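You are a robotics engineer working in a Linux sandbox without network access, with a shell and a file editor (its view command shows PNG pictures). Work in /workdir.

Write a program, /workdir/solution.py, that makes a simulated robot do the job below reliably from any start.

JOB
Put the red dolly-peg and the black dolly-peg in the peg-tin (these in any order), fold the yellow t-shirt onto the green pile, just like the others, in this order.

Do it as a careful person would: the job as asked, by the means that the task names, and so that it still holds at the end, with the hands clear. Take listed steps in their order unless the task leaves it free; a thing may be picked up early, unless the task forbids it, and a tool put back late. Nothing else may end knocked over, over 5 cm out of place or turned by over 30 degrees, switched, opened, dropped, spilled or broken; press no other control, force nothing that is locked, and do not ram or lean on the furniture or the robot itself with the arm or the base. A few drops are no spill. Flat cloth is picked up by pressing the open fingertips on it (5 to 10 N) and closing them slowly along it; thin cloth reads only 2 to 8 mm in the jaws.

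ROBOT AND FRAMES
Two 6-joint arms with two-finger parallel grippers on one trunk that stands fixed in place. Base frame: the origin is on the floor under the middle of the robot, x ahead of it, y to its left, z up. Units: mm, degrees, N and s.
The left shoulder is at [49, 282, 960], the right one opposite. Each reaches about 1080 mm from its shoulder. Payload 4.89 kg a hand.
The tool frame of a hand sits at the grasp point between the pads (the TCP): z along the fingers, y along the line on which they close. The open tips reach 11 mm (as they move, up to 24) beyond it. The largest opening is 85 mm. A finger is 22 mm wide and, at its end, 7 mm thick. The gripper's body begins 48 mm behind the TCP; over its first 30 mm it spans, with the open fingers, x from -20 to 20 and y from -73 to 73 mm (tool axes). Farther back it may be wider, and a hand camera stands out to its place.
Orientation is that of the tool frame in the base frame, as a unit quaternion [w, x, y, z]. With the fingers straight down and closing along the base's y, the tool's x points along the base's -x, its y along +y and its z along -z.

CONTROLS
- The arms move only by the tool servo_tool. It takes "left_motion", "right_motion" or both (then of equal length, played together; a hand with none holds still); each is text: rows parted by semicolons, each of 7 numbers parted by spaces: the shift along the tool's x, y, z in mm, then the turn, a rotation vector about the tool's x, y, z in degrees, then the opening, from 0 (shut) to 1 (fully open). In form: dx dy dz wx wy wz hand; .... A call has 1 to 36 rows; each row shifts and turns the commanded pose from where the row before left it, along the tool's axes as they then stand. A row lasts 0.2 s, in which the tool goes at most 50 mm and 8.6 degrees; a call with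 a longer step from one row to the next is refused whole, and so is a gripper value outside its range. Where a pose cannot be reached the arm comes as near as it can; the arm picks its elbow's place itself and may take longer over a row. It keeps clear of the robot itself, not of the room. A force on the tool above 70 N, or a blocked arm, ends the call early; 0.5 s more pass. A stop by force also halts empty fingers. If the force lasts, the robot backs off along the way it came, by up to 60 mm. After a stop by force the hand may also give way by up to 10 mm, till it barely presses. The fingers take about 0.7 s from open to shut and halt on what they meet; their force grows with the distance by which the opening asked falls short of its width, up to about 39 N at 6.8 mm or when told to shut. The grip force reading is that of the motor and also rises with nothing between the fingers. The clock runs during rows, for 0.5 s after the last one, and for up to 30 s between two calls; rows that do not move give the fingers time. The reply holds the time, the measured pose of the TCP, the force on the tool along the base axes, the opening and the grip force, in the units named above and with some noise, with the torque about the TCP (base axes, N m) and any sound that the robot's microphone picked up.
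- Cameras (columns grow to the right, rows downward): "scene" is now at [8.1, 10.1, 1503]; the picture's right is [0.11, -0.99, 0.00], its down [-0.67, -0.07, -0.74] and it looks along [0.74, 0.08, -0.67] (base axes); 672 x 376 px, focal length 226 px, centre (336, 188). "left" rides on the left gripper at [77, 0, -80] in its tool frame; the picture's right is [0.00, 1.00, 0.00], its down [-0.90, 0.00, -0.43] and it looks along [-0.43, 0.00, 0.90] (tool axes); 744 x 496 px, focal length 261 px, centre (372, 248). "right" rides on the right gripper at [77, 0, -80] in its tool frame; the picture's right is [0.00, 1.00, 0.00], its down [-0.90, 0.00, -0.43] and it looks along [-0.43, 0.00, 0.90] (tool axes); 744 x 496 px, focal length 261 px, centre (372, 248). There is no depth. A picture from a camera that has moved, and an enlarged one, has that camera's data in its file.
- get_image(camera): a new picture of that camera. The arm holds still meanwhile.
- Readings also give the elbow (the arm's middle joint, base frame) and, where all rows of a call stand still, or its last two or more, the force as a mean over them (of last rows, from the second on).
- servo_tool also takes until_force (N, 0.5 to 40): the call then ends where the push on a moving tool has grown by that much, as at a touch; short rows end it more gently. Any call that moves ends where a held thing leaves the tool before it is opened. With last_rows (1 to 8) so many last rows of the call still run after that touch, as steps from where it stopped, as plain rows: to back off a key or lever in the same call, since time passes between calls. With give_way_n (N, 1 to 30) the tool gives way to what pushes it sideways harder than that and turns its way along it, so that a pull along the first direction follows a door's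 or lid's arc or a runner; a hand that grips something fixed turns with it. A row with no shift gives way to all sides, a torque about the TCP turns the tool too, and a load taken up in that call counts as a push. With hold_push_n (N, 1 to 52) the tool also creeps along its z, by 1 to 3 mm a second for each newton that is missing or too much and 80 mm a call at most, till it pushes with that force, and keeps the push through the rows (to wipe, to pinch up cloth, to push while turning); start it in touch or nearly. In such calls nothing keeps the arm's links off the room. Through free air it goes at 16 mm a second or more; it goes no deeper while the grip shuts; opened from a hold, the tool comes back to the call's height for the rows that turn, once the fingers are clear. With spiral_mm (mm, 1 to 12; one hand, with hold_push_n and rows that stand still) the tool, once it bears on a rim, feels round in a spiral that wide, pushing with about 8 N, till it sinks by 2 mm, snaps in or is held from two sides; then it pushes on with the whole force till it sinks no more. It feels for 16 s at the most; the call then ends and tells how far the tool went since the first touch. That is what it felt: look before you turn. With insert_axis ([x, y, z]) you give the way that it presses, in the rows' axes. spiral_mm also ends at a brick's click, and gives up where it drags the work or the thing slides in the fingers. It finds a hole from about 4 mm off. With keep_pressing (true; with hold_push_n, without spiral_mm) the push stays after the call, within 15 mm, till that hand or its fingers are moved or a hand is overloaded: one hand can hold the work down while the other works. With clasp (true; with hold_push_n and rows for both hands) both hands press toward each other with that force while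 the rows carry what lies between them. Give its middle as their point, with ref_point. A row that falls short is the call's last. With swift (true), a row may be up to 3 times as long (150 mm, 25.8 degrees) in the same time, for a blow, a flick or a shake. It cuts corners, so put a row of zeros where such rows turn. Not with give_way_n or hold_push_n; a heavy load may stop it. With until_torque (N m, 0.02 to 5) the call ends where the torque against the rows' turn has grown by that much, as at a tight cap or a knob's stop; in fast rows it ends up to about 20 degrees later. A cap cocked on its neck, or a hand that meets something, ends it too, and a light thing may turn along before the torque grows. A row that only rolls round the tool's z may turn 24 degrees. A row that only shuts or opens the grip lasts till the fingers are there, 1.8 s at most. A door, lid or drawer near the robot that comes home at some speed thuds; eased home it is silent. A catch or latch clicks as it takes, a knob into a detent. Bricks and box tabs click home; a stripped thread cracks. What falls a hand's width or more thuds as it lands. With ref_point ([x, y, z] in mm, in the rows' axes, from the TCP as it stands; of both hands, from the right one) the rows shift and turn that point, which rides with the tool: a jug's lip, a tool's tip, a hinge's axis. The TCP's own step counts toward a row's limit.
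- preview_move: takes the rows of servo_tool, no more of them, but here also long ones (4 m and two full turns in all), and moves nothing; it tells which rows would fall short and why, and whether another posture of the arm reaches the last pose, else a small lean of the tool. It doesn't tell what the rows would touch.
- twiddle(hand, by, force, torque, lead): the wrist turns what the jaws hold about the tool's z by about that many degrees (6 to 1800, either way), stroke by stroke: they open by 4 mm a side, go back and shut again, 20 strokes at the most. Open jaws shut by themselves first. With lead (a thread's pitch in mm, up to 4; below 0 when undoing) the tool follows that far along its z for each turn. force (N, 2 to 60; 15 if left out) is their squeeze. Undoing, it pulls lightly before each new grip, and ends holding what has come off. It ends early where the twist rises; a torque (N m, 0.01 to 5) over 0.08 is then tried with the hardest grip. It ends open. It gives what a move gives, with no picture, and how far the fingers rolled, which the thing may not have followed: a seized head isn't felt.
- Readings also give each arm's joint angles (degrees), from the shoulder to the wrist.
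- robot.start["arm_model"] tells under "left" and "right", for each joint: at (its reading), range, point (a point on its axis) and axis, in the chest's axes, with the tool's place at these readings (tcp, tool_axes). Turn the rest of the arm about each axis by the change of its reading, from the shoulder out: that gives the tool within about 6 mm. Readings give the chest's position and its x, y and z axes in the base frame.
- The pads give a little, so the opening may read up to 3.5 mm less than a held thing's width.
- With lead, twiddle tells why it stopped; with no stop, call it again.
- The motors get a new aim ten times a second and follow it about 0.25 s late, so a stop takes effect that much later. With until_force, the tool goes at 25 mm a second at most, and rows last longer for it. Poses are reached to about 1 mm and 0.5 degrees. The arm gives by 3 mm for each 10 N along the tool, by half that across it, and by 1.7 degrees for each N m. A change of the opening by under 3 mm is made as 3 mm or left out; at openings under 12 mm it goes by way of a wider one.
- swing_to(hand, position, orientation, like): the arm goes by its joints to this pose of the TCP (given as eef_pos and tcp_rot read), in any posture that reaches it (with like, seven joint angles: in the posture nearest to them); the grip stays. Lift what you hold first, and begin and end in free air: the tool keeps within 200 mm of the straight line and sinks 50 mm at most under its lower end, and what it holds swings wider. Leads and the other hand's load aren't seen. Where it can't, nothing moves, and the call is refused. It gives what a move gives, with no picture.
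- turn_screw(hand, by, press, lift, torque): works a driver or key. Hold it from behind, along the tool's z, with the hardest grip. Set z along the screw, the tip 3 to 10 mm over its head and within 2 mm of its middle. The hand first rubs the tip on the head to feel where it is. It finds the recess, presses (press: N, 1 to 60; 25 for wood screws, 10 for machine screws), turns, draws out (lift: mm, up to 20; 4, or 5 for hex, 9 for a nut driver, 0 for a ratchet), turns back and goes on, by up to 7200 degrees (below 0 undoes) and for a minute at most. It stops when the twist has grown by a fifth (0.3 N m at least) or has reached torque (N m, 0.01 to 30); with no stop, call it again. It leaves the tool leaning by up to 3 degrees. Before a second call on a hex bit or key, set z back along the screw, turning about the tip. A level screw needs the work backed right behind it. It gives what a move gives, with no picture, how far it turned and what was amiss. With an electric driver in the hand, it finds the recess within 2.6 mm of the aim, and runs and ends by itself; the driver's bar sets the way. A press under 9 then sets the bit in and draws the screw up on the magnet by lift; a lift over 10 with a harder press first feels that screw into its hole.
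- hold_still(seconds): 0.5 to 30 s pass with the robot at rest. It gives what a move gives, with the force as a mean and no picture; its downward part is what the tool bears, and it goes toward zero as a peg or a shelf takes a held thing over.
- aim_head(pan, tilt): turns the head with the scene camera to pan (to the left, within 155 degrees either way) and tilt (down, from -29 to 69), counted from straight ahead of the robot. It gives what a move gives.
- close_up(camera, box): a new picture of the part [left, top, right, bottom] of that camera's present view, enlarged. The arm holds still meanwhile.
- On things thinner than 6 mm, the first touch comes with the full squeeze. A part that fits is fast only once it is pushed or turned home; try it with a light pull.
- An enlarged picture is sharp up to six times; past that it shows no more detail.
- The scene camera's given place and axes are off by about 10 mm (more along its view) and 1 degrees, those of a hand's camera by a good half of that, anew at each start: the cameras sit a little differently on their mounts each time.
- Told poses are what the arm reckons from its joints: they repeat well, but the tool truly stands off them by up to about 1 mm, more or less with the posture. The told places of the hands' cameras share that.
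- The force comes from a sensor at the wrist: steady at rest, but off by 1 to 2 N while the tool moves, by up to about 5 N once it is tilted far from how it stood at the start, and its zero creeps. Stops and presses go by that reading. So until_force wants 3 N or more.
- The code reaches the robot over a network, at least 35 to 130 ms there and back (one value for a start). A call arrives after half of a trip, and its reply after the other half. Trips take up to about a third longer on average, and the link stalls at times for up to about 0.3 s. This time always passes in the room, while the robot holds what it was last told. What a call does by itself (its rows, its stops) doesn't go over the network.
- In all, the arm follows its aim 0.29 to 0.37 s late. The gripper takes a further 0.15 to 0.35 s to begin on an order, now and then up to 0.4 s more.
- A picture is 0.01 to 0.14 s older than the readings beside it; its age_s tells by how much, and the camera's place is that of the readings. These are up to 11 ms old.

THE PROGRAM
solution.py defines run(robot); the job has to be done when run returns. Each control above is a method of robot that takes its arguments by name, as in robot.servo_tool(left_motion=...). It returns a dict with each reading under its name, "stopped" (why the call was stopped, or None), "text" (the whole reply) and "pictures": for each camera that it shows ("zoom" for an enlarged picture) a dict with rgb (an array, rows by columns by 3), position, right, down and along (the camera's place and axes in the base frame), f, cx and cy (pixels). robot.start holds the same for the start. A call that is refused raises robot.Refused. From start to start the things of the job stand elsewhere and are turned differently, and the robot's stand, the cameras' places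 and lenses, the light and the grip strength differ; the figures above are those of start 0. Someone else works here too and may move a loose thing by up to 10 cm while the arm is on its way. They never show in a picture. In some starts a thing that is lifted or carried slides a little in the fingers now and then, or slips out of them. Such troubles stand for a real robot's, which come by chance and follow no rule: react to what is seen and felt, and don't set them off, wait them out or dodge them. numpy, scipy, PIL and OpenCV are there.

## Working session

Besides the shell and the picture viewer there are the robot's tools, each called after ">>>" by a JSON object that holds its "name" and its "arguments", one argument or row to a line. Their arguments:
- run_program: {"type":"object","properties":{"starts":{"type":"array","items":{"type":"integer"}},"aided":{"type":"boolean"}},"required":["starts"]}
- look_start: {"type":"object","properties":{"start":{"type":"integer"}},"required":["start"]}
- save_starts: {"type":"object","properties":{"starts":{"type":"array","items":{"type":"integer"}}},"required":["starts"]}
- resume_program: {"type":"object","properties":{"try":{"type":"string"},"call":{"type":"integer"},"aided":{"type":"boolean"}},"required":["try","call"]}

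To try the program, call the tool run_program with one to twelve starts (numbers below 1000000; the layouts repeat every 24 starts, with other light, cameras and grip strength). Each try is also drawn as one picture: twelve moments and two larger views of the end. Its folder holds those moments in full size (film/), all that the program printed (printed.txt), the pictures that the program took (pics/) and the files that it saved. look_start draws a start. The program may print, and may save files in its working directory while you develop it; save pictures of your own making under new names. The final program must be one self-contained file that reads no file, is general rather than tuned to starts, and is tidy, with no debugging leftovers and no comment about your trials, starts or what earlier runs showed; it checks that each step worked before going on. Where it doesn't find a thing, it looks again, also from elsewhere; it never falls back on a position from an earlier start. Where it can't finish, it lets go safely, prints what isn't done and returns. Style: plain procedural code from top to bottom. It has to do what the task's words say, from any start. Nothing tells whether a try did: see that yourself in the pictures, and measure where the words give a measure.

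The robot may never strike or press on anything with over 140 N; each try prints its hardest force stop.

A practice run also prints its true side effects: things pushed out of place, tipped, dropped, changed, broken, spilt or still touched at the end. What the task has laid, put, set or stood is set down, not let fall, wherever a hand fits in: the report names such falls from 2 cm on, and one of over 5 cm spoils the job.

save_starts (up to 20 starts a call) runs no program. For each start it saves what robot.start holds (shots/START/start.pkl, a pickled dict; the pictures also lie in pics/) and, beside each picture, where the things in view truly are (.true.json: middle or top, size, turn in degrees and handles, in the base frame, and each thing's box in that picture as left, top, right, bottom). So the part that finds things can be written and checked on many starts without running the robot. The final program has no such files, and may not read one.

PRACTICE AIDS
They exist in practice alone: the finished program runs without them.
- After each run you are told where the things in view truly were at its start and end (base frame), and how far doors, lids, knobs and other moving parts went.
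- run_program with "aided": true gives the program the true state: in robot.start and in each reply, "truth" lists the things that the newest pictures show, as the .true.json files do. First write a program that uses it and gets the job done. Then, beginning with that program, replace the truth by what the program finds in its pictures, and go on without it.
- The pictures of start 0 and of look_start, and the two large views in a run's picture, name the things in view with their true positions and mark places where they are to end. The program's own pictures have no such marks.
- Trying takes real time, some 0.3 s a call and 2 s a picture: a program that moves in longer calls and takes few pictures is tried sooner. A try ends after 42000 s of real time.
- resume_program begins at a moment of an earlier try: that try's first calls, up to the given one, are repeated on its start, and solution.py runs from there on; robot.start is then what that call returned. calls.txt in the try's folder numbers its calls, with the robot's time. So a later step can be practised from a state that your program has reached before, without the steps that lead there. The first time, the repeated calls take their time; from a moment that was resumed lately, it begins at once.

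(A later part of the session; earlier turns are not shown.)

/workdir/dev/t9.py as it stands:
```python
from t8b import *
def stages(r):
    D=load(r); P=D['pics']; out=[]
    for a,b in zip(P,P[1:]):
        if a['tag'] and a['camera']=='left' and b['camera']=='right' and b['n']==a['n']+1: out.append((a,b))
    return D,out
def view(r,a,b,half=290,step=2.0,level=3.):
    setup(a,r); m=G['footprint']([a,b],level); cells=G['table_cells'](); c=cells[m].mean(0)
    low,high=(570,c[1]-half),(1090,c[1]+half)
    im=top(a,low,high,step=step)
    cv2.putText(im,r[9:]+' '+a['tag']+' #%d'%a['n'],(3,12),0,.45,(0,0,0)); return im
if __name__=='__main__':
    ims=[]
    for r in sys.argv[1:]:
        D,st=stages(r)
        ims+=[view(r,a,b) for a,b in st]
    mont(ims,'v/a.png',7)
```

```bash
cd /workdir && cat dev/world.py && cat dev/cloth.py | head -120 && ls runs | tail -30 && cat dev/t8b.py dev/t8.py
```

```text
"""A stand-in robot round the rough cloth model."""
import sys; sys.path[:0] = ['/workdir/dev', '/workdir']
import numpy as np, cv2, pickle, os
from scipy.spatial.transform import Rotation as R
from cloth import Cloth
from jit import Jit
from mont import mont
cv2.setNumThreads(1)
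NOISE = 1 + .25 * cv2.GaussianBlur(np.random.default_rng(0).normal(size=(600, 600)), (0, 0), 1.8)
Z0 = np.array([0, 0, 740.0])
def raster():
    for t in range(I[0]):
        a = A[t, 0]; y = BF[t, 1]
        for r in range(BX[t, 1], BX[t, 3]):
            x = BF[t, 0]
            for c in range(BX[t, 0], BX[t, 2]):
                w = CX[t] * x + CY[t] * y + C0[t]
                if min(min(w.x, w.y), w.z) > -1e-9:
                    d = dot(w, A[t]); k = r * I[1] + c
                    if d > ZB[k]:
                        ZB[k] = d; ID[k] = t; BW[k] = w * A[t] / d
                x += 1.0
            y += 1.0
RE = dict(I=np.zeros(4, np.int64), BX=np.zeros((4000, 4), np.int64), ID=np.zeros(744 * 496, np.int64), ZB=np.zeros(744 * 496), BW=np.zeros((744 * 496, 4)), **{k: np.zeros((4000, 4)) for k in ('A', 'BF', 'CX', 'CY', 'C0')})
RASTER = Jit(raster, RE)
def rasterise(pix, invz, T, W, H):
    ok = np.nonzero((invz[T] > 0).all(1))[0]; P = pix[T[ok]]; n = len(ok)
    M = np.concatenate([P, np.ones((n, 3, 1))], 2); M[:, 0, 0] += 1e-7; M[:, 1, 1] += 1e-7; Mi = np.linalg.inv(M)
    lo = np.clip(np.ceil(P.min(1)), 0, (W, H)); hi = np.clip(np.floor(P.max(1)) + 1, 0, (W, H))
    RE['BX'][:n] = np.c_[lo, hi]; RE['BF'][:n, :2] = lo; RE['A'][:n, :3] = invz[T[ok]]
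    for k, name in enumerate(('CX', 'CY', 'C0')): RE[name][:n, :3] = Mi[:, k]
    RE['I'][:2] = n, W; RE['ID'][:] = n; RE['ZB'][:] = 0; RASTER()
    return np.append(ok, -1)[RE['ID'][:W * H]].reshape(H, W), RE['BW'][:W * H, :3].reshape(H, W, 3), RE['ZB'][:W * H].reshape(H, W)
def tube(a, b, r, n=8, r2=None):
    d = (b - a) / np.linalg.norm(b - a); u = np.cross(d, [.3, .5, .81]); u /= np.linalg.norm(u); v = np.cross(d, u)
    ring = np.array([u * np.cos(t) + v * np.sin(t) for t in np.arange(n) * 2 * np.pi / n])
    return np.vstack([a + r * ring, b + (r2 or r) * ring, a, b]), np.array([t for k in range(n) for j in [(k + 1) % n] for t in ((k, j, n + k), (j, n + j, n + k), (k, j, 2 * n), (n + k, n + j, 2 * n + 1))])
BOXT = np.array([(0,1,3),(0,3,2),(4,5,7),(4,7,6),(0,1,5),(0,5,4),(2,3,7),(2,7,6),(0,2,6),(0,6,4),(1,3,7),(1,7,5)])
def box(p, m, lo, hi): return p + np.array([(x, y, z) for x in (lo[0], hi[0]) for y in (lo[1], hi[1]) for z in (lo[2], hi[2])]) @ m.T, BOXT
def capsules(h, p, m):
    sg = 1.0 if h == 'left' else -1.0; base = np.array([60, 420 * sg, 960.]); z = m[:, 2]; w = p - 242 * z; d = w - base
    a = np.arctan2(d[1], d[0]) + sg * np.arcsin(134 / max(np.hypot(*d[:2]), 135)); u = np.array([np.cos(a), np.sin(a), 0]); n = np.array([-u[1], u[0], 0])
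    link = np.cross(z, n); link /= np.linalg.norm(link); end = w - 100 * link; r = (end - base) @ u; hh = end[2] - 960; D = min(np.hypot(r, hh), 816.9)
    e = np.arctan2(hh, r) + np.arccos((425 ** 2 + D * D - 392 ** 2) / (2 * 425 * D)); elbow = base + 425 * (u * np.cos(e) + np.array([0, 0, np.sin(e)])); w1 = base + r * u + [0, 0, hh]
    return [(p - 90 * z, w, 40), (w, end, 42), (end, w1, 42), (w1, elbow, 42), (elbow - sg * 138 * n, base - sg * 138 * n, 58), (elbow, elbow - sg * 138 * n, 60),
            (p + m @ [0, -50, -70], p + m @ [0, 50, -70], 24), (p + m @ [77, 0, -80], p + m @ [40, 0, -130], 17), (p + 12 * z, p - 50 * z, 16)]
def gap(A, B):
    t = np.linspace(0, 1, 9)[:, None]; f = lambda C: (np.concatenate([a + t * (b - a) for a, b, r in C]), np.repeat([c[2] for c in C], 9))
    (p, r), (q, s) = f(A), f(B); return (np.linalg.norm(p[:, None] - q, axis=2) - r[:, None] - s).min()
class World:
    class Refused(Exception): pass
    def __init__(s, G, seed=0, pile=None, near=590.0, **kw):
        s.G = G; s.rng = rng = np.random.default_rng(seed); s.c = Cloth(**{**dict(bend=16.0, damp=4.0), **kw}); s.t = 0; s.active = 0; s.warn = []; s.film = []; s.slip = 0
        py = rng.uniform(-600, -190); s.pile = np.array(pile if pile is not None else [rng.uniform(760, 850), py, rng.uniform(-30, 30)])
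        right = max(s.pile[1] - rng.uniform(290, 430), -1005); s.edges = (near, right, right + 1400); a = np.radians(s.pile[2])
        s.pm = np.array([[np.cos(a), -np.sin(a), 0], [np.sin(a), np.cos(a), 0], [0, 0, 1]])
        s.c.e['BOX'][:, :3] = [[*s.pile[:2], 33], s.pm[:, 0], s.pm[:, 1]]; s.c.e['P'][6] = near
        s.pose = {h: [np.array([540, y, 1130.]), np.diag([-1., 1, -1]), 85.0] for h, y in (('left', 610), ('right', -610))}
        s.held = {'left': None, 'right': None}; s.force = {h: np.zeros(3) for h in s.pose}; s.head = (4.0, 37.0); s.start = s.reply()
    def shove(s, a, b):
        """Fingertips go from a to b (n x 2) and push the pile."""
        old = s.pile.copy(); m0 = s.pm.copy(); on = (np.abs((s.c.X - [*s.pile[:2], 0]) @ s.pm)[:, :2] < (130, 110)).all(1).mean() > .7
        n = int(np.abs(b - a).max() / .5) + 1
        for k in range(1, n + 1):
            for p, v in zip(a + (b - a) * k / n, b - a):
                r = p - s.pile[:2]; loc = r @ s.pm[:2, :2]; d = np.array([110, 91.]) - np.abs(loc)
                if d.min() <= 0: continue
                i = d.argmin(); nrm = -np.sign(loc[i]) * s.pm[:2, i]; t = np.array([-nrm[1], nrm[0]]); q = np.array([-r[1], r[0]])
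                K = np.eye(2) + np.outer(q, q) / 85 ** 2; f = np.linalg.solve(K, v); f = nrm + np.clip(f @ t / max(f @ nrm, 1e-6), -.6, .6) * t
                f *= min(d[i], .6) / max((K @ f) @ nrm, .3); s.pile = s.pile + [*f, np.degrees(q @ f / 85 ** 2)]; s.pm = R.from_euler('z', s.pile[2], degrees=True).as_matrix()
        if on: s.c.X[:] = (s.c.X - [*old[:2], 0]) @ m0 @ s.pm.T + [*s.pile[:2], 0]
        s.c.e['BOX'][:, :3] = [[*s.pile[:2], 33], s.pm[:, 0], s.pm[:, 1]]
    def lay(s, x, y, deg, face_up=False):
        c = s.c; a = np.radians(deg); u = c.U[:, 0] * (1 if face_up else -1); v = c.U[:, 1] - 215
        c.X[:] = np.c_[x + v * np.cos(a) + u * np.sin(a), y + v * np.sin(a) - u * np.cos(a), 1 + 0 * u]; c.V[:] = 0
    def heap(s):
        c, rng = s.c, s.rng; x, y = rng.uniform(780, 880), s.pile[1] + rng.uniform(620, 760); s.lay(900, y, rng.uniform(0, 360), rng.random() < .3)
        t, w = c.material((rng.uniform(-110, 110), rng.uniform(130, 380))); c.hold([t], [w]); top = np.array([[x, y, 400.]]); c.run(1.3, top); c.run(.8, top)
        c.run(1.0, top + [*rng.normal(size=2) * 40, -290]); c.hold([], []); c.run(1.2); c.X[:, :2] += (x, y) - c.X[:, :2].mean(0); c.run(.3); c.V[:] = 0
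    def truth(s):
        c = s.c; return [dict(name='yellow harvest t-shirt', centre=c.X.mean(0) + Z0, own_corners=[c.where(u) + Z0 for u in ((153, 5), (-153, 5), (-241, 328), (241, 328))], neck=c.where((0, 415)) + Z0, lies_open=round(s.cover(), 2))]
    def cover(s):
        im = np.zeros((800, 1200), np.uint8)
        for t in ((s.c.X[s.c.T][..., :2] - (400, -1100))[..., ::-1] / 2 * 16).astype(np.int32): cv2.fillConvexPoly(im, t, 1, 8, 4)
        return (im.sum() * 4 - 0.5 * 4 * (cv2.morphologyEx(im, cv2.MORPH_GRADIENT, np.ones((2, 2))).sum())) / s.c.area
    def reply(s, stopped=None):
        r = dict(stopped=stopped, text='', clock=s.t)
        for h, (p, m, w) in s.pose.items():
            q = R.from_matrix(m).as_quat(); f = s.force[h].round(1).tolist()
            r.update({h + '_eef_pos': p.round(1).tolist(), h + '_tcp_rot': [q[3], *q[:3]], h + '_grip_width': max(w, min(1.5 + len(s.held[h][0]), 9) if s.held[h] else 0), h + '_force': f, h + '_mean force': f, h + '_finger_force': 0})
        return r
    def grab(s, h, w0):
        p, m, _ = s.pose[h]; c = s.c; T, B, L = [], [], []; tip = p + 22 * m[:, 2] - Z0; pitch = abs(m[2, 0])
        def column(x, y):
            q = tip + m[:, 0] * x + m[:, 1] * y; w = c.bary(c.X[:, :2], q[:2]); t = np.nonzero(w.min(1) >= 0)[0]; z = c.at(t, w[t])[:, 2] if len(t) else np.zeros(0)
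            keep = (z > tip[2] - 11 * pitch - 9) & (z < tip[2] + 75); o = np.argsort(-z[keep]); return t[keep][o], w[t][keep][o]
        for x in (-7, 7):
            used = []
            for y in (0, -w0 / 4, w0 / 4, -w0 / 2, w0 / 2):
                for t, w in zip(*column(x, y)):
                    uv = w @ c.U[c.T[t]]
                    if all(np.linalg.norm(uv - u) > w0 * .55 + 6 for u in used): used.append(uv); T.append(t); B.append(w)
        if T:
            now = c.at(T, B); goal = now.copy(); order = np.argsort(np.argsort(now[:, 2])) // 2
            goal[:, 2] += 1.0
            s.held[h] = [T, B, (goal + Z0 - p) @ m, (now + Z0 - p) @ m, 0.0]
        s.sync()
    def sync(s):
        H = [v for v in s.held.values() if v]; s.c.hold(sum([v[0] for v in H], []), sum([v[1] for v in H], []))
    def advance(s, dt):
        s.t += dt; H = {h: v for h, v in s.held.items() if v}
        if not H and np.percentile(np.abs(s.c.V), 99) < 6 and s.t > getattr(s, 'awake', 0): return
        if H: s.awake = s.t + .6
        elif s.t > getattr(s, 'awake', 0) + 1.5: s.c.V[:] = 0; return
        s.active += dt; tg = []
        for h, v in H.items():
            v[4] = min(1, v[4] + dt / .45); p, m, _ = s.pose[h]; tg.append(p - Z0 + (v[3] + v[4] * (v[2] - v[3])) @ m.T)
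        tg = np.concatenate(tg) if tg else None
        if H: tg[:, 2] = np.maximum(tg[:, 2], 1.0)
        F = s.c.run(dt, tg); k = 0; s.force = {h: np.zeros(3) for h in s.pose}
        for h, v in H.items(): s.force[h] = F[k:k + len(v[0])].sum(0); k += len(v[0])
    def hold_still(s, seconds): s.advance(seconds + .5); return s.reply()
    def aim_head(s, pan, tilt): s.head = (pan, tilt); return s.reply()
    def servo_tool(s, **kw):
        f = 3 if kw.get('swift') else 1; G = s.G
        rows = {h: np.array([[float(v) for v in r.split()] for r in kw[h + '_motion'].split(';')]) for h in s.pose if h + '_motion' in kw}; n = len(list(rows.values())[0]); assert n <= 36
        stopped = None; f0 = {h: s.force[h].copy() for h in s.pose}; s.advance(.15)
        for k in range(n):
            a = {h: list(s.pose[h]) for h in rows}; dt = .2
            for h in rows:
                r = rows[h][k]; assert np.linalg.norm(r[:3]) <= 50 * f and np.linalg.norm(r[3:6]) <= 8.6 * f, r
                if 'until_force' in kw: dt = max(dt, np.linalg.norm(r[:3]) / 25)
                if r[6] * 85 < a[h][2] - 1 and not s.held[h]:
                    s.wide = getattr(s, 'wide', {}); s.wide.setdefault(h, a[h][2])
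                    if r[6] * 85 < 14 and a[h][2] >= 14: s.grab(h, s.wide[h])
                else: getattr(s, 'wide', {}).pop(h, None)
                if r[6] * 85 > 15 and s.held[h] or s.held[h] and s.rng.random() < s.slip: s.held[h] = None; s.sync(); stopped = None if r[6] * 85 > 15 else 'the held thing left the tool'
            parts = int(np.ceil(dt / .1))
            for j in range(1, parts + 1):
                for h in rows:
                    r = rows[h][k]; p, m, w = a[h]; s.pose[h] = [p + m @ r[:3] * j / parts, m @ R.from_rotvec(r[3:6] * j / parts, degrees=True).as_matrix(), r[6] * 85]
                    if 'until_force' in kw and (f0[h] - s.force[h]) @ (m @ r[:3]) / (np.linalg.norm(r[:3]) + 1e-9) > kw['until_force'] * .4: stopped = 'the force changed'
                s.advance(dt / parts)
                if stopped: break
            for h in rows:
                p, m, w = s.pose[h]; left = G['reach_left'](h, p, m)
                if left < -3: s.warn.append(('reach', h, G['LOG']['tag'], int(left))); G['say']('WARN reach', h, p, np.array(G['posture'](h, p, m)))
                if np.linalg.norm(s.force[h]) > 12: s.warn.append(('pull', h, G['LOG']['tag'], int(np.linalg.norm(s.force[h]))))
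                pts = p + G['hand_shape'](w) @ m.T
                if pts[:, 2].min() < 736: s.warn.append(('table', h, G['LOG']['tag'], int(pts[:, 2].min())))
                loc = np.abs((pts - [*s.pile[:2], 740]) @ s.pm)
                if w > 80 and pts[:, 2].min() < 748:
                    tip = lambda p, m: np.array([p + 11 * m[:, 2] + k * 46 * m[:, 1] + 11 * np.sign(m[:2, 0] @ (s.pile[:2] - p[:2])) * m[:, 0] for k in (-1, 1)])[:, :2]
                    s.shove(tip(*a[h][:2]), tip(p, m))
                elif (loc < (105, 88, 38)).all(1).any(): s.warn.append(('pile', h, G['LOG']['tag'], 0))
            g = gap(*[capsules(h, *s.pose[h][:2]) for h in s.pose])
            if g < 15: s.warn.append(('arms', '', G['LOG']['tag'], int(g))); G['say']('WARN arms', g, s.pose['left'][0], s.pose['right'][0])
            if stopped: break
        s.advance(.5); return s.reply(stopped)
    def camera(s, name):
        if name == 'scene':
            a, t = np.radians(s.head); al = np.array([np.cos(a) * np.cos(t), np.sin(a) * np.cos(t), -np.sin(t)]); r = np.array([np.sin(a), -np.cos(a), 0])
            return dict(position=np.array([8., 10, 1503]), right=r, down=np.cross(al, r), along=al, f=226.0, cx=336.0, cy=188.0), 672, 376
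        p, m, _ = s.pose[name]
        return dict(position=p + m @ [77, 0, -80], right=m[:, 1], down=m @ [-.902, 0, -.432], along=m @ [-.432, 0, .902], f=261.0, cx=372.0, cy=248.0), 744, 496
    def render(s, cam, W, H, name='', arms=True, faces=False):
        c = s.c; parts = [(c.X + Z0, c.T), box(np.array([*s.pile[:2], 740]), s.pm, (-107, -88, 0), (107, 88, 41)), box(np.array([*s.pile[:2], 740]), s.pm, (-85, -35, 0), (-20, 35, 41.5))]
        for h, (p, m, w) in s.pose.items():
            if not arms: break
            parts += [box(p, m, (-11, sg * w / 2, -45), (11, sg * (w / 2 + 8), s.G['tip_reach'](w))) for sg in (-1, 1)]
            parts += [tube(*cp) for k, cp in enumerate(capsules(h, p, m)[:8]) if h != name or k == 6]
        off = np.cumsum([0] + [len(p[0]) for p in parts]); X = np.concatenate([p[0] for p in parts]); T = np.concatenate([p[1] + o for p, o in zip(parts, off)]); who = np.repeat(np.arange(len(parts)), [len(p[1]) for p in parts])
        A = np.stack([cam['right'], cam['down'], cam['along']], 1); L = (X - cam['position']) @ A; invz = np.where(L[:, 2] > 10, 1 / np.maximum(L[:, 2], 1), 0)
        ids, bw, zb = rasterise(cam['f'] * L[:, :2] * invz[:, None] + (cam['cx'] - .5, cam['cy'] - .5), invz, T, W, H)
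        u, v = np.meshgrid((np.arange(W, dtype='f4') + .5 - cam['cx']) / cam['f'], (np.arange(H, dtype='f4') + .5 - cam['cy']) / cam['f']); ray = [A[k, 0] * u + A[k, 1] * v + A[k, 2] for k in range(3)]
        d = (740 - cam['position'][2]) / np.minimum(ray[2], -1e-6); x = cam['position'][0] + d * ray[0]; y = cam['position'][1] + d * ray[1]
        table = (x > s.edges[0]) & (x < 1400) & (y > s.edges[1]) & (y < s.edges[2]); im = np.where(table[..., None], np.uint8([165, 155, 140]), np.uint8([95, 88, 82]))
        on = (ids >= 0) & ~(table & (zb * d < .999)); t = ids[on]; n = np.cross(X[T[:, 1]] - X[T[:, 0]], X[T[:, 2]] - X[T[:, 0]]); n /= np.linalg.norm(n, axis=1)[:, None] + 1e-9
        col = np.array([(165, 128, 40), (75, 110, 60), (90, 55, 100)] + [(45, 45, 45)] * len(parts), float)[who][t]
        front = (((cam['position'] - X[T[:, 0]]) * n).sum(1) > 0)[t]; cl = who[t] == 0; uv = (c.U[c.T[t[cl]]] * bw[on][cl][..., None]).sum(1)
        cc = col[cl]; pr = front[cl] & (uv[:, 1] < 305) & (np.abs(uv[:, 0]) < (uv[:, 1] - 232) * .55); cc[pr] = (100, 55, 95)
        cc *= NOISE[(uv[:, 1] + 30).astype(int), (uv[:, 0] + 300).astype(int)][:, None]
        if faces: cc[~front[cl]] = (190, 110, 50); cc[(uv[:, 1] > 395) & (np.abs(uv[:, 0]) < 55)] *= .6; cc[uv[:, 1] < 12] *= .75
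        col[cl] = cc; im[on] = np.clip(col * (.6 + .45 * np.abs(n @ [.3, .25, .92]))[t][:, None], 0, 255)
        return dict(cam, rgb=im)
    def get_image(s, camera):
        return dict(pictures={camera: s.render(*s.camera(camera), camera)}, truth=s.truth())
    def close_up(s, camera, box):
        cam, W, H = s.camera(camera); k = min(W / (box[2] - box[0]), H / (box[3] - box[1]))
        cam.update(f=cam['f'] * k, cx=(cam['cx'] - (box[0] + box[2]) / 2) * k + W / 2, cy=(cam['cy'] - (box[1] + box[3]) / 2) * k + H / 2)
        return dict(pictures=dict(zoom=s.render(cam, W, H, camera)), truth=s.truth())
    def snap(s, label='', size=200, span=700.0, centre=None):
        m = (s.c.X.max(0) + s.c.X.min(0)) / 2 if centre is None else centre; high = s.c.X[:, 2].max() > 160
        cam = dict(position=m + Z0 + [-5000, 0, 0], right=[0, -1., 0], down=[0, 0, -1.], along=[1., 0, 0]) if high else dict(position=np.array([m[0], m[1], 5740.]), right=[0, -1., 0], down=[-1., 0, 0], along=[0, 0, -1.])
        im = np.ascontiguousarray(s.render(dict(cam, f=5000 * size / span, cx=size / 2, cy=size / 2), size, size, arms=False, faces=True)['rgb'][..., ::-1])
        for h in s.pose:
            if s.held[h]:
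                d = s.pose[h][0] + 20 * s.pose[h][1][:, 2] - cam['position']; cv2.circle(im, tuple((np.array([d @ cam['right'], d @ cam['down']]) * size / span + size / 2).astype(int)), 3, (0, 0, 0), -1)
        cv2.putText(im, label, (2, 11), 0, .38, (255, 255, 255), 1); s.film.append(im); return im
def start(src, seed, **kw):
    open('/tmp/src.py', 'w').write(src); G = {}; exec(compile(src, '/tmp/src.py', 'exec'), G); w = World(G, seed, **kw); G['begin'](w); S = G['S']
    S.update(edges=w.edges, pile=np.array([*w.pile, 202, 170, 40.]), tin=np.array([1070, w.pile[1], 90, 165, 96, 40.]), white={c: np.array([165, 155, 140.]) for c in ('scene', 'left', 'right')})
    S['whole']['scene'] = dict(w.get_image('scene')['pictures']['scene'], camera='scene'); return G, w
def source(*extra):
    import glob; return ''.join(open(f).read() for f in sorted(glob.glob('/workdir/src/*.py')) + ['/workdir/dev/dbg.py'] + ['/workdir/dev/%s.py' % e for e in extra])
def sheet(films, out='/workdir/v/a.png', cols=None):
    cols = cols or max(map(len, films)); z = np.zeros_like(films[0][0]); mont([im for f in films for im in (f + [z] * cols)[:cols]], out, cols)
def pmap(f, items):
    import multiprocessing as mp
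    with mp.get_context('fork').Pool(2) as p: return p.map(f, items, 1)
"""A rough position-based model of the shirt (mm, s; z = 0 is the table top)."""
import numpy as np, cv2
from scipy.spatial import Delaunay, cKDTree
from jit import Jit
HALF = [(158, 0), (158, 270), (205, 245), (250, 330), (140, 400), (52, 438), (22, 425)]
def outline(half=HALF):
    h = np.array(half, float); return np.vstack([h, (h * (-1, 1))[::-1]])
def mesh(step, seed=0):
    O = outline(); pts = []
    for a, b in zip(O, np.roll(O, -1, 0)):
        n = max(1, round(np.linalg.norm(b - a) / step)); pts += [a + (b - a) * k / n for k in range(n)]
    Of = O.astype(np.float32); rng = np.random.default_rng(seed)
    n = round(316 / step); su = 316 / n
    for u in (np.arange(-20, 40) * su - 158):
        for v in np.arange(0, 440, 270 / round(270 / step)):
            if cv2.pointPolygonTest(Of, (u, v), True) > .55 * step: pts.append(np.array([u, v]) + rng.normal(size=2) * .02)
    U = np.array(pts); T = Delaunay(U).simplices
    ar = lambda T: np.abs(np.linalg.det(U[T[:, 1:]] - U[T[:, :1]])) / 2
    T = T[ar(T) > 10]; T = T[[cv2.pointPolygonTest(Of, tuple(U[t].mean(0)), True) > 0 for t in T]]
    return U, T.astype(np.int64), ar(T)
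def find_pairs():
    I[4] += 1
    for k in range(I[1]):
        n = PR[k, 0] * NT + PR[k, 1]; SG[n] = PS[k]; ST[n] = I[4]
    for k in range(I[3]):
        n = QR[k, 0] * NE + QR[k, 1]; EG[n] = QS[k]; ET[n] = I[4]
    n = 0
    for t in range(NT):
        a = X[T[t, 0]]; b = X[T[t, 1]]; c = X[T[t, 2]]
        m = (a + b + c) / 3.0; r = TR[t] + MARGIN; r = r * r
        q = cross(b - a, c - a); q = q / sqrt(dot(q, q) + 1e-9)
        for i in range(N):
            d = X[i] - m
            if dot(d, d) < r:
                h = dot(d, q)
                if abs(h) < MARGIN and n < 39999:
                    e = U[i] - TC[t]
                    if i != T[t, 0] and i != T[t, 1] and i != T[t, 2]:
                        e = X[i] - a; f = cross(b - a, c - a); qq = 1.0 / (dot(f, f) + 1e-9); u = dot(cross(e, c - a), f) * qq; v = dot(cross(b - a, e), f) * qq
                        if min(min(u, v), 1.0 - u - v) > -0.4:
                            PR[n, 0] = i; PR[n, 1] = t; PS[n] = h / (abs(h) + 1e-12); j = i * NT + t
                            if ST[j] == I[4]:
                                PS[n] = SG[j]
                            if FREE[i] + FREE[T[t, 0]] * FREE[T[t, 1]] * FREE[T[t, 2]] != 2:
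                                n += 1
    I[1] = n
    n = 0
    for k in range(NE):
        EM[k] = (X[E[k, 0]] + X[E[k, 1]]) * 0.5
    for k in range(NE):
        m = EM[k]; a = X[E[k, 0]]; b = X[E[k, 1]] - a; r = EL[k] * 0.5 + MARGIN * 0.5
        for j in range(k):
            d = EM[j] - m; h = r + EL[j] * 0.5
            if dot(d, d) < h * h:
                e = EC[j] - EC[k]
                if E[j, 0] != E[k, 0] and E[j, 0] != E[k, 1] and E[j, 1] != E[k, 0] and E[j, 1] != E[k, 1]:
                    c = X[E[j, 0]]; f = X[E[j, 1]] - c; q = cross(b, f); qq = dot(q, q)
                    if qq > 500.0:
                        d = c - a; h = dot(d, q) / sqrt(qq)
                        if abs(h) < MARGIN * 0.7 and n < 39999:
                            u = dot(cross(d, f), q) / qq; v = dot(cross(d, b), q) / qq
                            if u > -0.2 and u < 1.2 and v > -0.2 and v < 1.2:
                                QR[n, 0] = k; QR[n, 1] = j; QS[n] = h / (abs(h) + 1e-12); i = k * NE + j
                                if ET[i] == I[4]:
                                    QS[n] = EG[i]
                                if FREE[E[k, 0]] * FREE[E[k, 1]] * FREE[E[j, 0]] * FREE[E[j, 1]] != 1:
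                                    n += 1
    I[3] = n
def step():
    for s in range(I[0]):
        for i in range(N):
            F[i] = GRAV
        for k in range(NB):
            i = B[k, 0]; j = B[k, 1]; l = B[k, 2]; n = B[k, 3]
            c = (X[i] + V[i] * P[5]) * K[k, 0] + (X[j] + V[j] * P[5]) * K[k, 1] + (X[l] + V[l] * P[5]) * K[k, 2] + (X[n] + V[n] * P[5]) * K[k, 3]
            c = c * P[0]
            F[i] -= c * K[k, 0]; F[j] -= c * K[k, 1]; F[l] -= c * K[k, 2]; F[n] -= c * K[k, 3]
        for i in range(N):
            X0[i] = X[i]; X[i] += (V[i] * P[1] + F[i] * DT) * DT
        for k in range(NE):
            i = E[k, 0]; j = E[k, 1]; d = X[j] - X[i]; h = 1.0 - EL[k] / sqrt(dot(d, d) + 1e-9)
            if h < 0.0:
                h = h * P[4]
            d = d * (h * EK[k] * 0.5); X[i] += d; X[j] -= d
        for k in range(I[1]):
            i = PR[k, 0]; t = PR[k, 1]; j = T[t, 0]; l = T[t, 1]; n = T[t, 2]
            a = X[j]; b = X[l] - a; c = X[n] - a; d = X[i] - a; q = cross(b, c); qq = 1.0 / (dot(q, q) + 1e-9)
            u = dot(cross(d, c), q) * qq; v = dot(cross(b, d), q) * qq; w = 1.0 - u - v
            q = q * sqrt(qq); h = dot(d, q)
            if min(min(u, v), w) < -0.06:
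                PS[k] = h / (abs(h) + 1e-12)
                continue
            h = THICK - h * PS[k]
            if h > 0.0:
                q = q * PS[k]; qq = 1.0 / (1.0 + u * u + v * v + w * w)
                d = X[i] - X0[i] - (X[j] - X0[j]) * w - (X[l] - X0[l]) * u - (X[n] - X0[n]) * v
                g = max(h * ALPHA - dot(d, q) * min(h * 0.3, 1.0), 0.0); d = d - q * dot(d, q); d = d * min(1.0, P[3] * g / sqrt(dot(d, d) + 1e-18))
                c = q * (max(h - g - SLOP, 0.0) * PUSH * qq); d = (q * g - d) * qq + c
                X[i] += d; X[j] -= d * w; X[l] -= d * u; X[n] -= d * v
                X0[i] += c; X0[j] -= c * w; X0[l] -= c * u; X0[n] -= c * v
        for k in range(I[3]):
            i = E[QR[k, 0], 0]; j = E[QR[k, 0], 1]; l = E[QR[k, 1], 0]; n = E[QR[k, 1], 1]
            a = X[i]; b = X[j] - a; c = X[l]; f = X[n] - c; d = c - a; q = cross(b, f); qq = 1.0 / (dot(q, q) + 1e-9)
            u = dot(cross(d, f), q) * qq; v = dot(cross(d, b), q) * qq; q = q * sqrt(qq); h = dot(d, q)
            if min(min(u, v), min(1.0 - u, 1.0 - v)) < -0.03 or qq > 0.002:
                QS[k] = h / (abs(h) + 1e-12)
                continue
            h = THICK * 0.85 - h * QS[k]
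            if h > 0.0:
                q = q * QS[k]; qq = 0.5 / (1.0 + u * u + v * v - u - v)
                d = (X[l] - X0[l]) * (1.0 - v) + (X[n] - X0[n]) * v - (X[i] - X0[i]) * (1.0 - u) - (X[j] - X0[j]) * u
                g = max(h * ALPHA - dot(d, q) * min(h * 0.3, 1.0), 0.0); d = d - q * dot(d, q); d = d * min(1.0, P[3] * g / sqrt(dot(d, d) + 1e-18))
                c = q * (max(h - g - SLOP, 0.0) * PUSH * qq); d = (q * g - d) * qq + c
                X[l] += d * (1.0 - v); X[n] += d * v; X[i] -= d * (1.0 - u); X[j] -= d * u
                X0[l] += c * (1.0 - v); X0[n] += c * v; X0[i] -= c * (1.0 - u); X0[j] -= c * u
        for k in range(I[2]):
            GX[k] += GV[k]; t = GT[k]; i = T[t, 0]; j = T[t, 1]; l = T[t, 2]
            d = (GX[k] - X[i] * GB[k, 0] - X[j] * GB[k, 1] - X[l] * GB[k, 2]) / dot(GB[k], GB[k])
            X[i] += d * GB[k, 0]; X[j] += d * GB[k, 1]; X[l] += d * GB[k, 2]; GF[k] += d
        for i in range(N):
008_start19
008_start20
008_start3
008_start5
009_start0
009_start1
009_start12
009_start13
009_start20
009_start22
009_start5
009_start9
010_start1
011_start1
012_start1
012_start10
012_start20
012_start22
012_start23
012_start9
013_start0
013_start1
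013_start10
013_start13
013_start19
013_start20
013_start22
013_start3
013_start5
013_start9
import sys; sys.path.insert(0,'dev')
from tools import *
G={}; exec(''.join(open(f).read() for f in sorted(glob.glob('src/*.py'))),G); S=G['S']
def setup(p,r=None):
    S.update(mount=p['mount'],white=p['white'],table=740.0)
    if r:
        l=[l for l in open(f'runs/{r}/log.txt') if 'edges' in l][0]
        import re; v=[np.array(eval(x)) for x in re.findall(r'\[[^\]]*\]',l)[:3]]; S.update(edges=tuple(v[0]),tin=v[1],pile=v[2])
def top(p,low,high,z=743.,step=1.0,truth=True):
    cells=G['grid'](low,high,step); im=np.clip(G['from_above'](p,p['rgb'],cells,z)*150/S['white'].get(p['camera'],np.array([165,155,140.])),0,255).astype(np.uint8)[::-1,::-1,::-1].copy()
    t=[t for t in p['truth'] or [] if 'yellow' in t['name']]
    if t and truth:
        for c in t[0]['own_corners']+[t[0]['neck']]: cv2.circle(im,(int((high[1]-c[1])/step),int((high[0]-c[0])/step)),3,(0,0,255),-1)
    return im
if __name__=='__main__':
    ims=[]
    for r in ('008_start3','008_start5','008_start13'):
        D=load(r); ps=[p for p in D['pics'] if p['camera']!='scene'][-2:]
        for p in ps: setup(p); ims.append(top(p,(580,-270),(1100,290)))
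        p=[p for p in D['pics'] if p['tag'].startswith('hold') and p['camera']=='left'][-1]; ims.append(bgr(p)[:,92:652])
    mont(ims,'v/a.png',3)
from t7b import *
ims=[]
N=int(sys.argv[1]); sel=sys.argv[2:]
for r in runs(N):
    if sel and r.split('start')[1] not in sel: continue
    D=load(r); row=[]
    ps=[p for p in D['pics'] if p['tag'] and p['camera']=='scene']
    for k,p in enumerate(ps):
        if p['tag'].startswith('hold') and k+1<len(ps) and ps[k+1]['tag']==p['tag']: continue
        if p['tag']=='heap': continue
        im=marks(p,bgr(p,r[9:]+' '+p['tag']))
        row.append(cv2.resize(im[:,60:612],(400,272),interpolation=cv2.INTER_AREA))
    row=row[:5] if len(row)<=5 else row[-5:]
    ims+=row+[np.zeros_like(row[0])]*(5-len(row))
mont(ims,'v/a.png',5)
```

```bash
cd /workdir && cd dev && cd .. && PYTHONPATH=dev python3 dev/t9.py 013_start0 013_start5 013_start22 && python3 -c "
import cv2; print(cv2.imread('v/a.png').shape)"
```

```text
Traceback (most recent call last):
  File "/workdir/dev/t9.py", line 1, in <module>
    from t8b import *
  File "/workdir/dev/t8b.py", line 2, in <module>
    from tools import *
  File "/workdir/dev/tools.py", line 1, in <module>
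    import pickle,numpy as np,cv2,sys,glob,os
ModuleNotFoundError: No module named 'cv2'
```

```bash
cd /workdir && python3 dev/t9.py 013_start0 013_start5 013_start22 && python3 -c "
import cv2; print(cv2.imread('v/a.png').shape)"
```

```text
(1560, 2030, 3)
```

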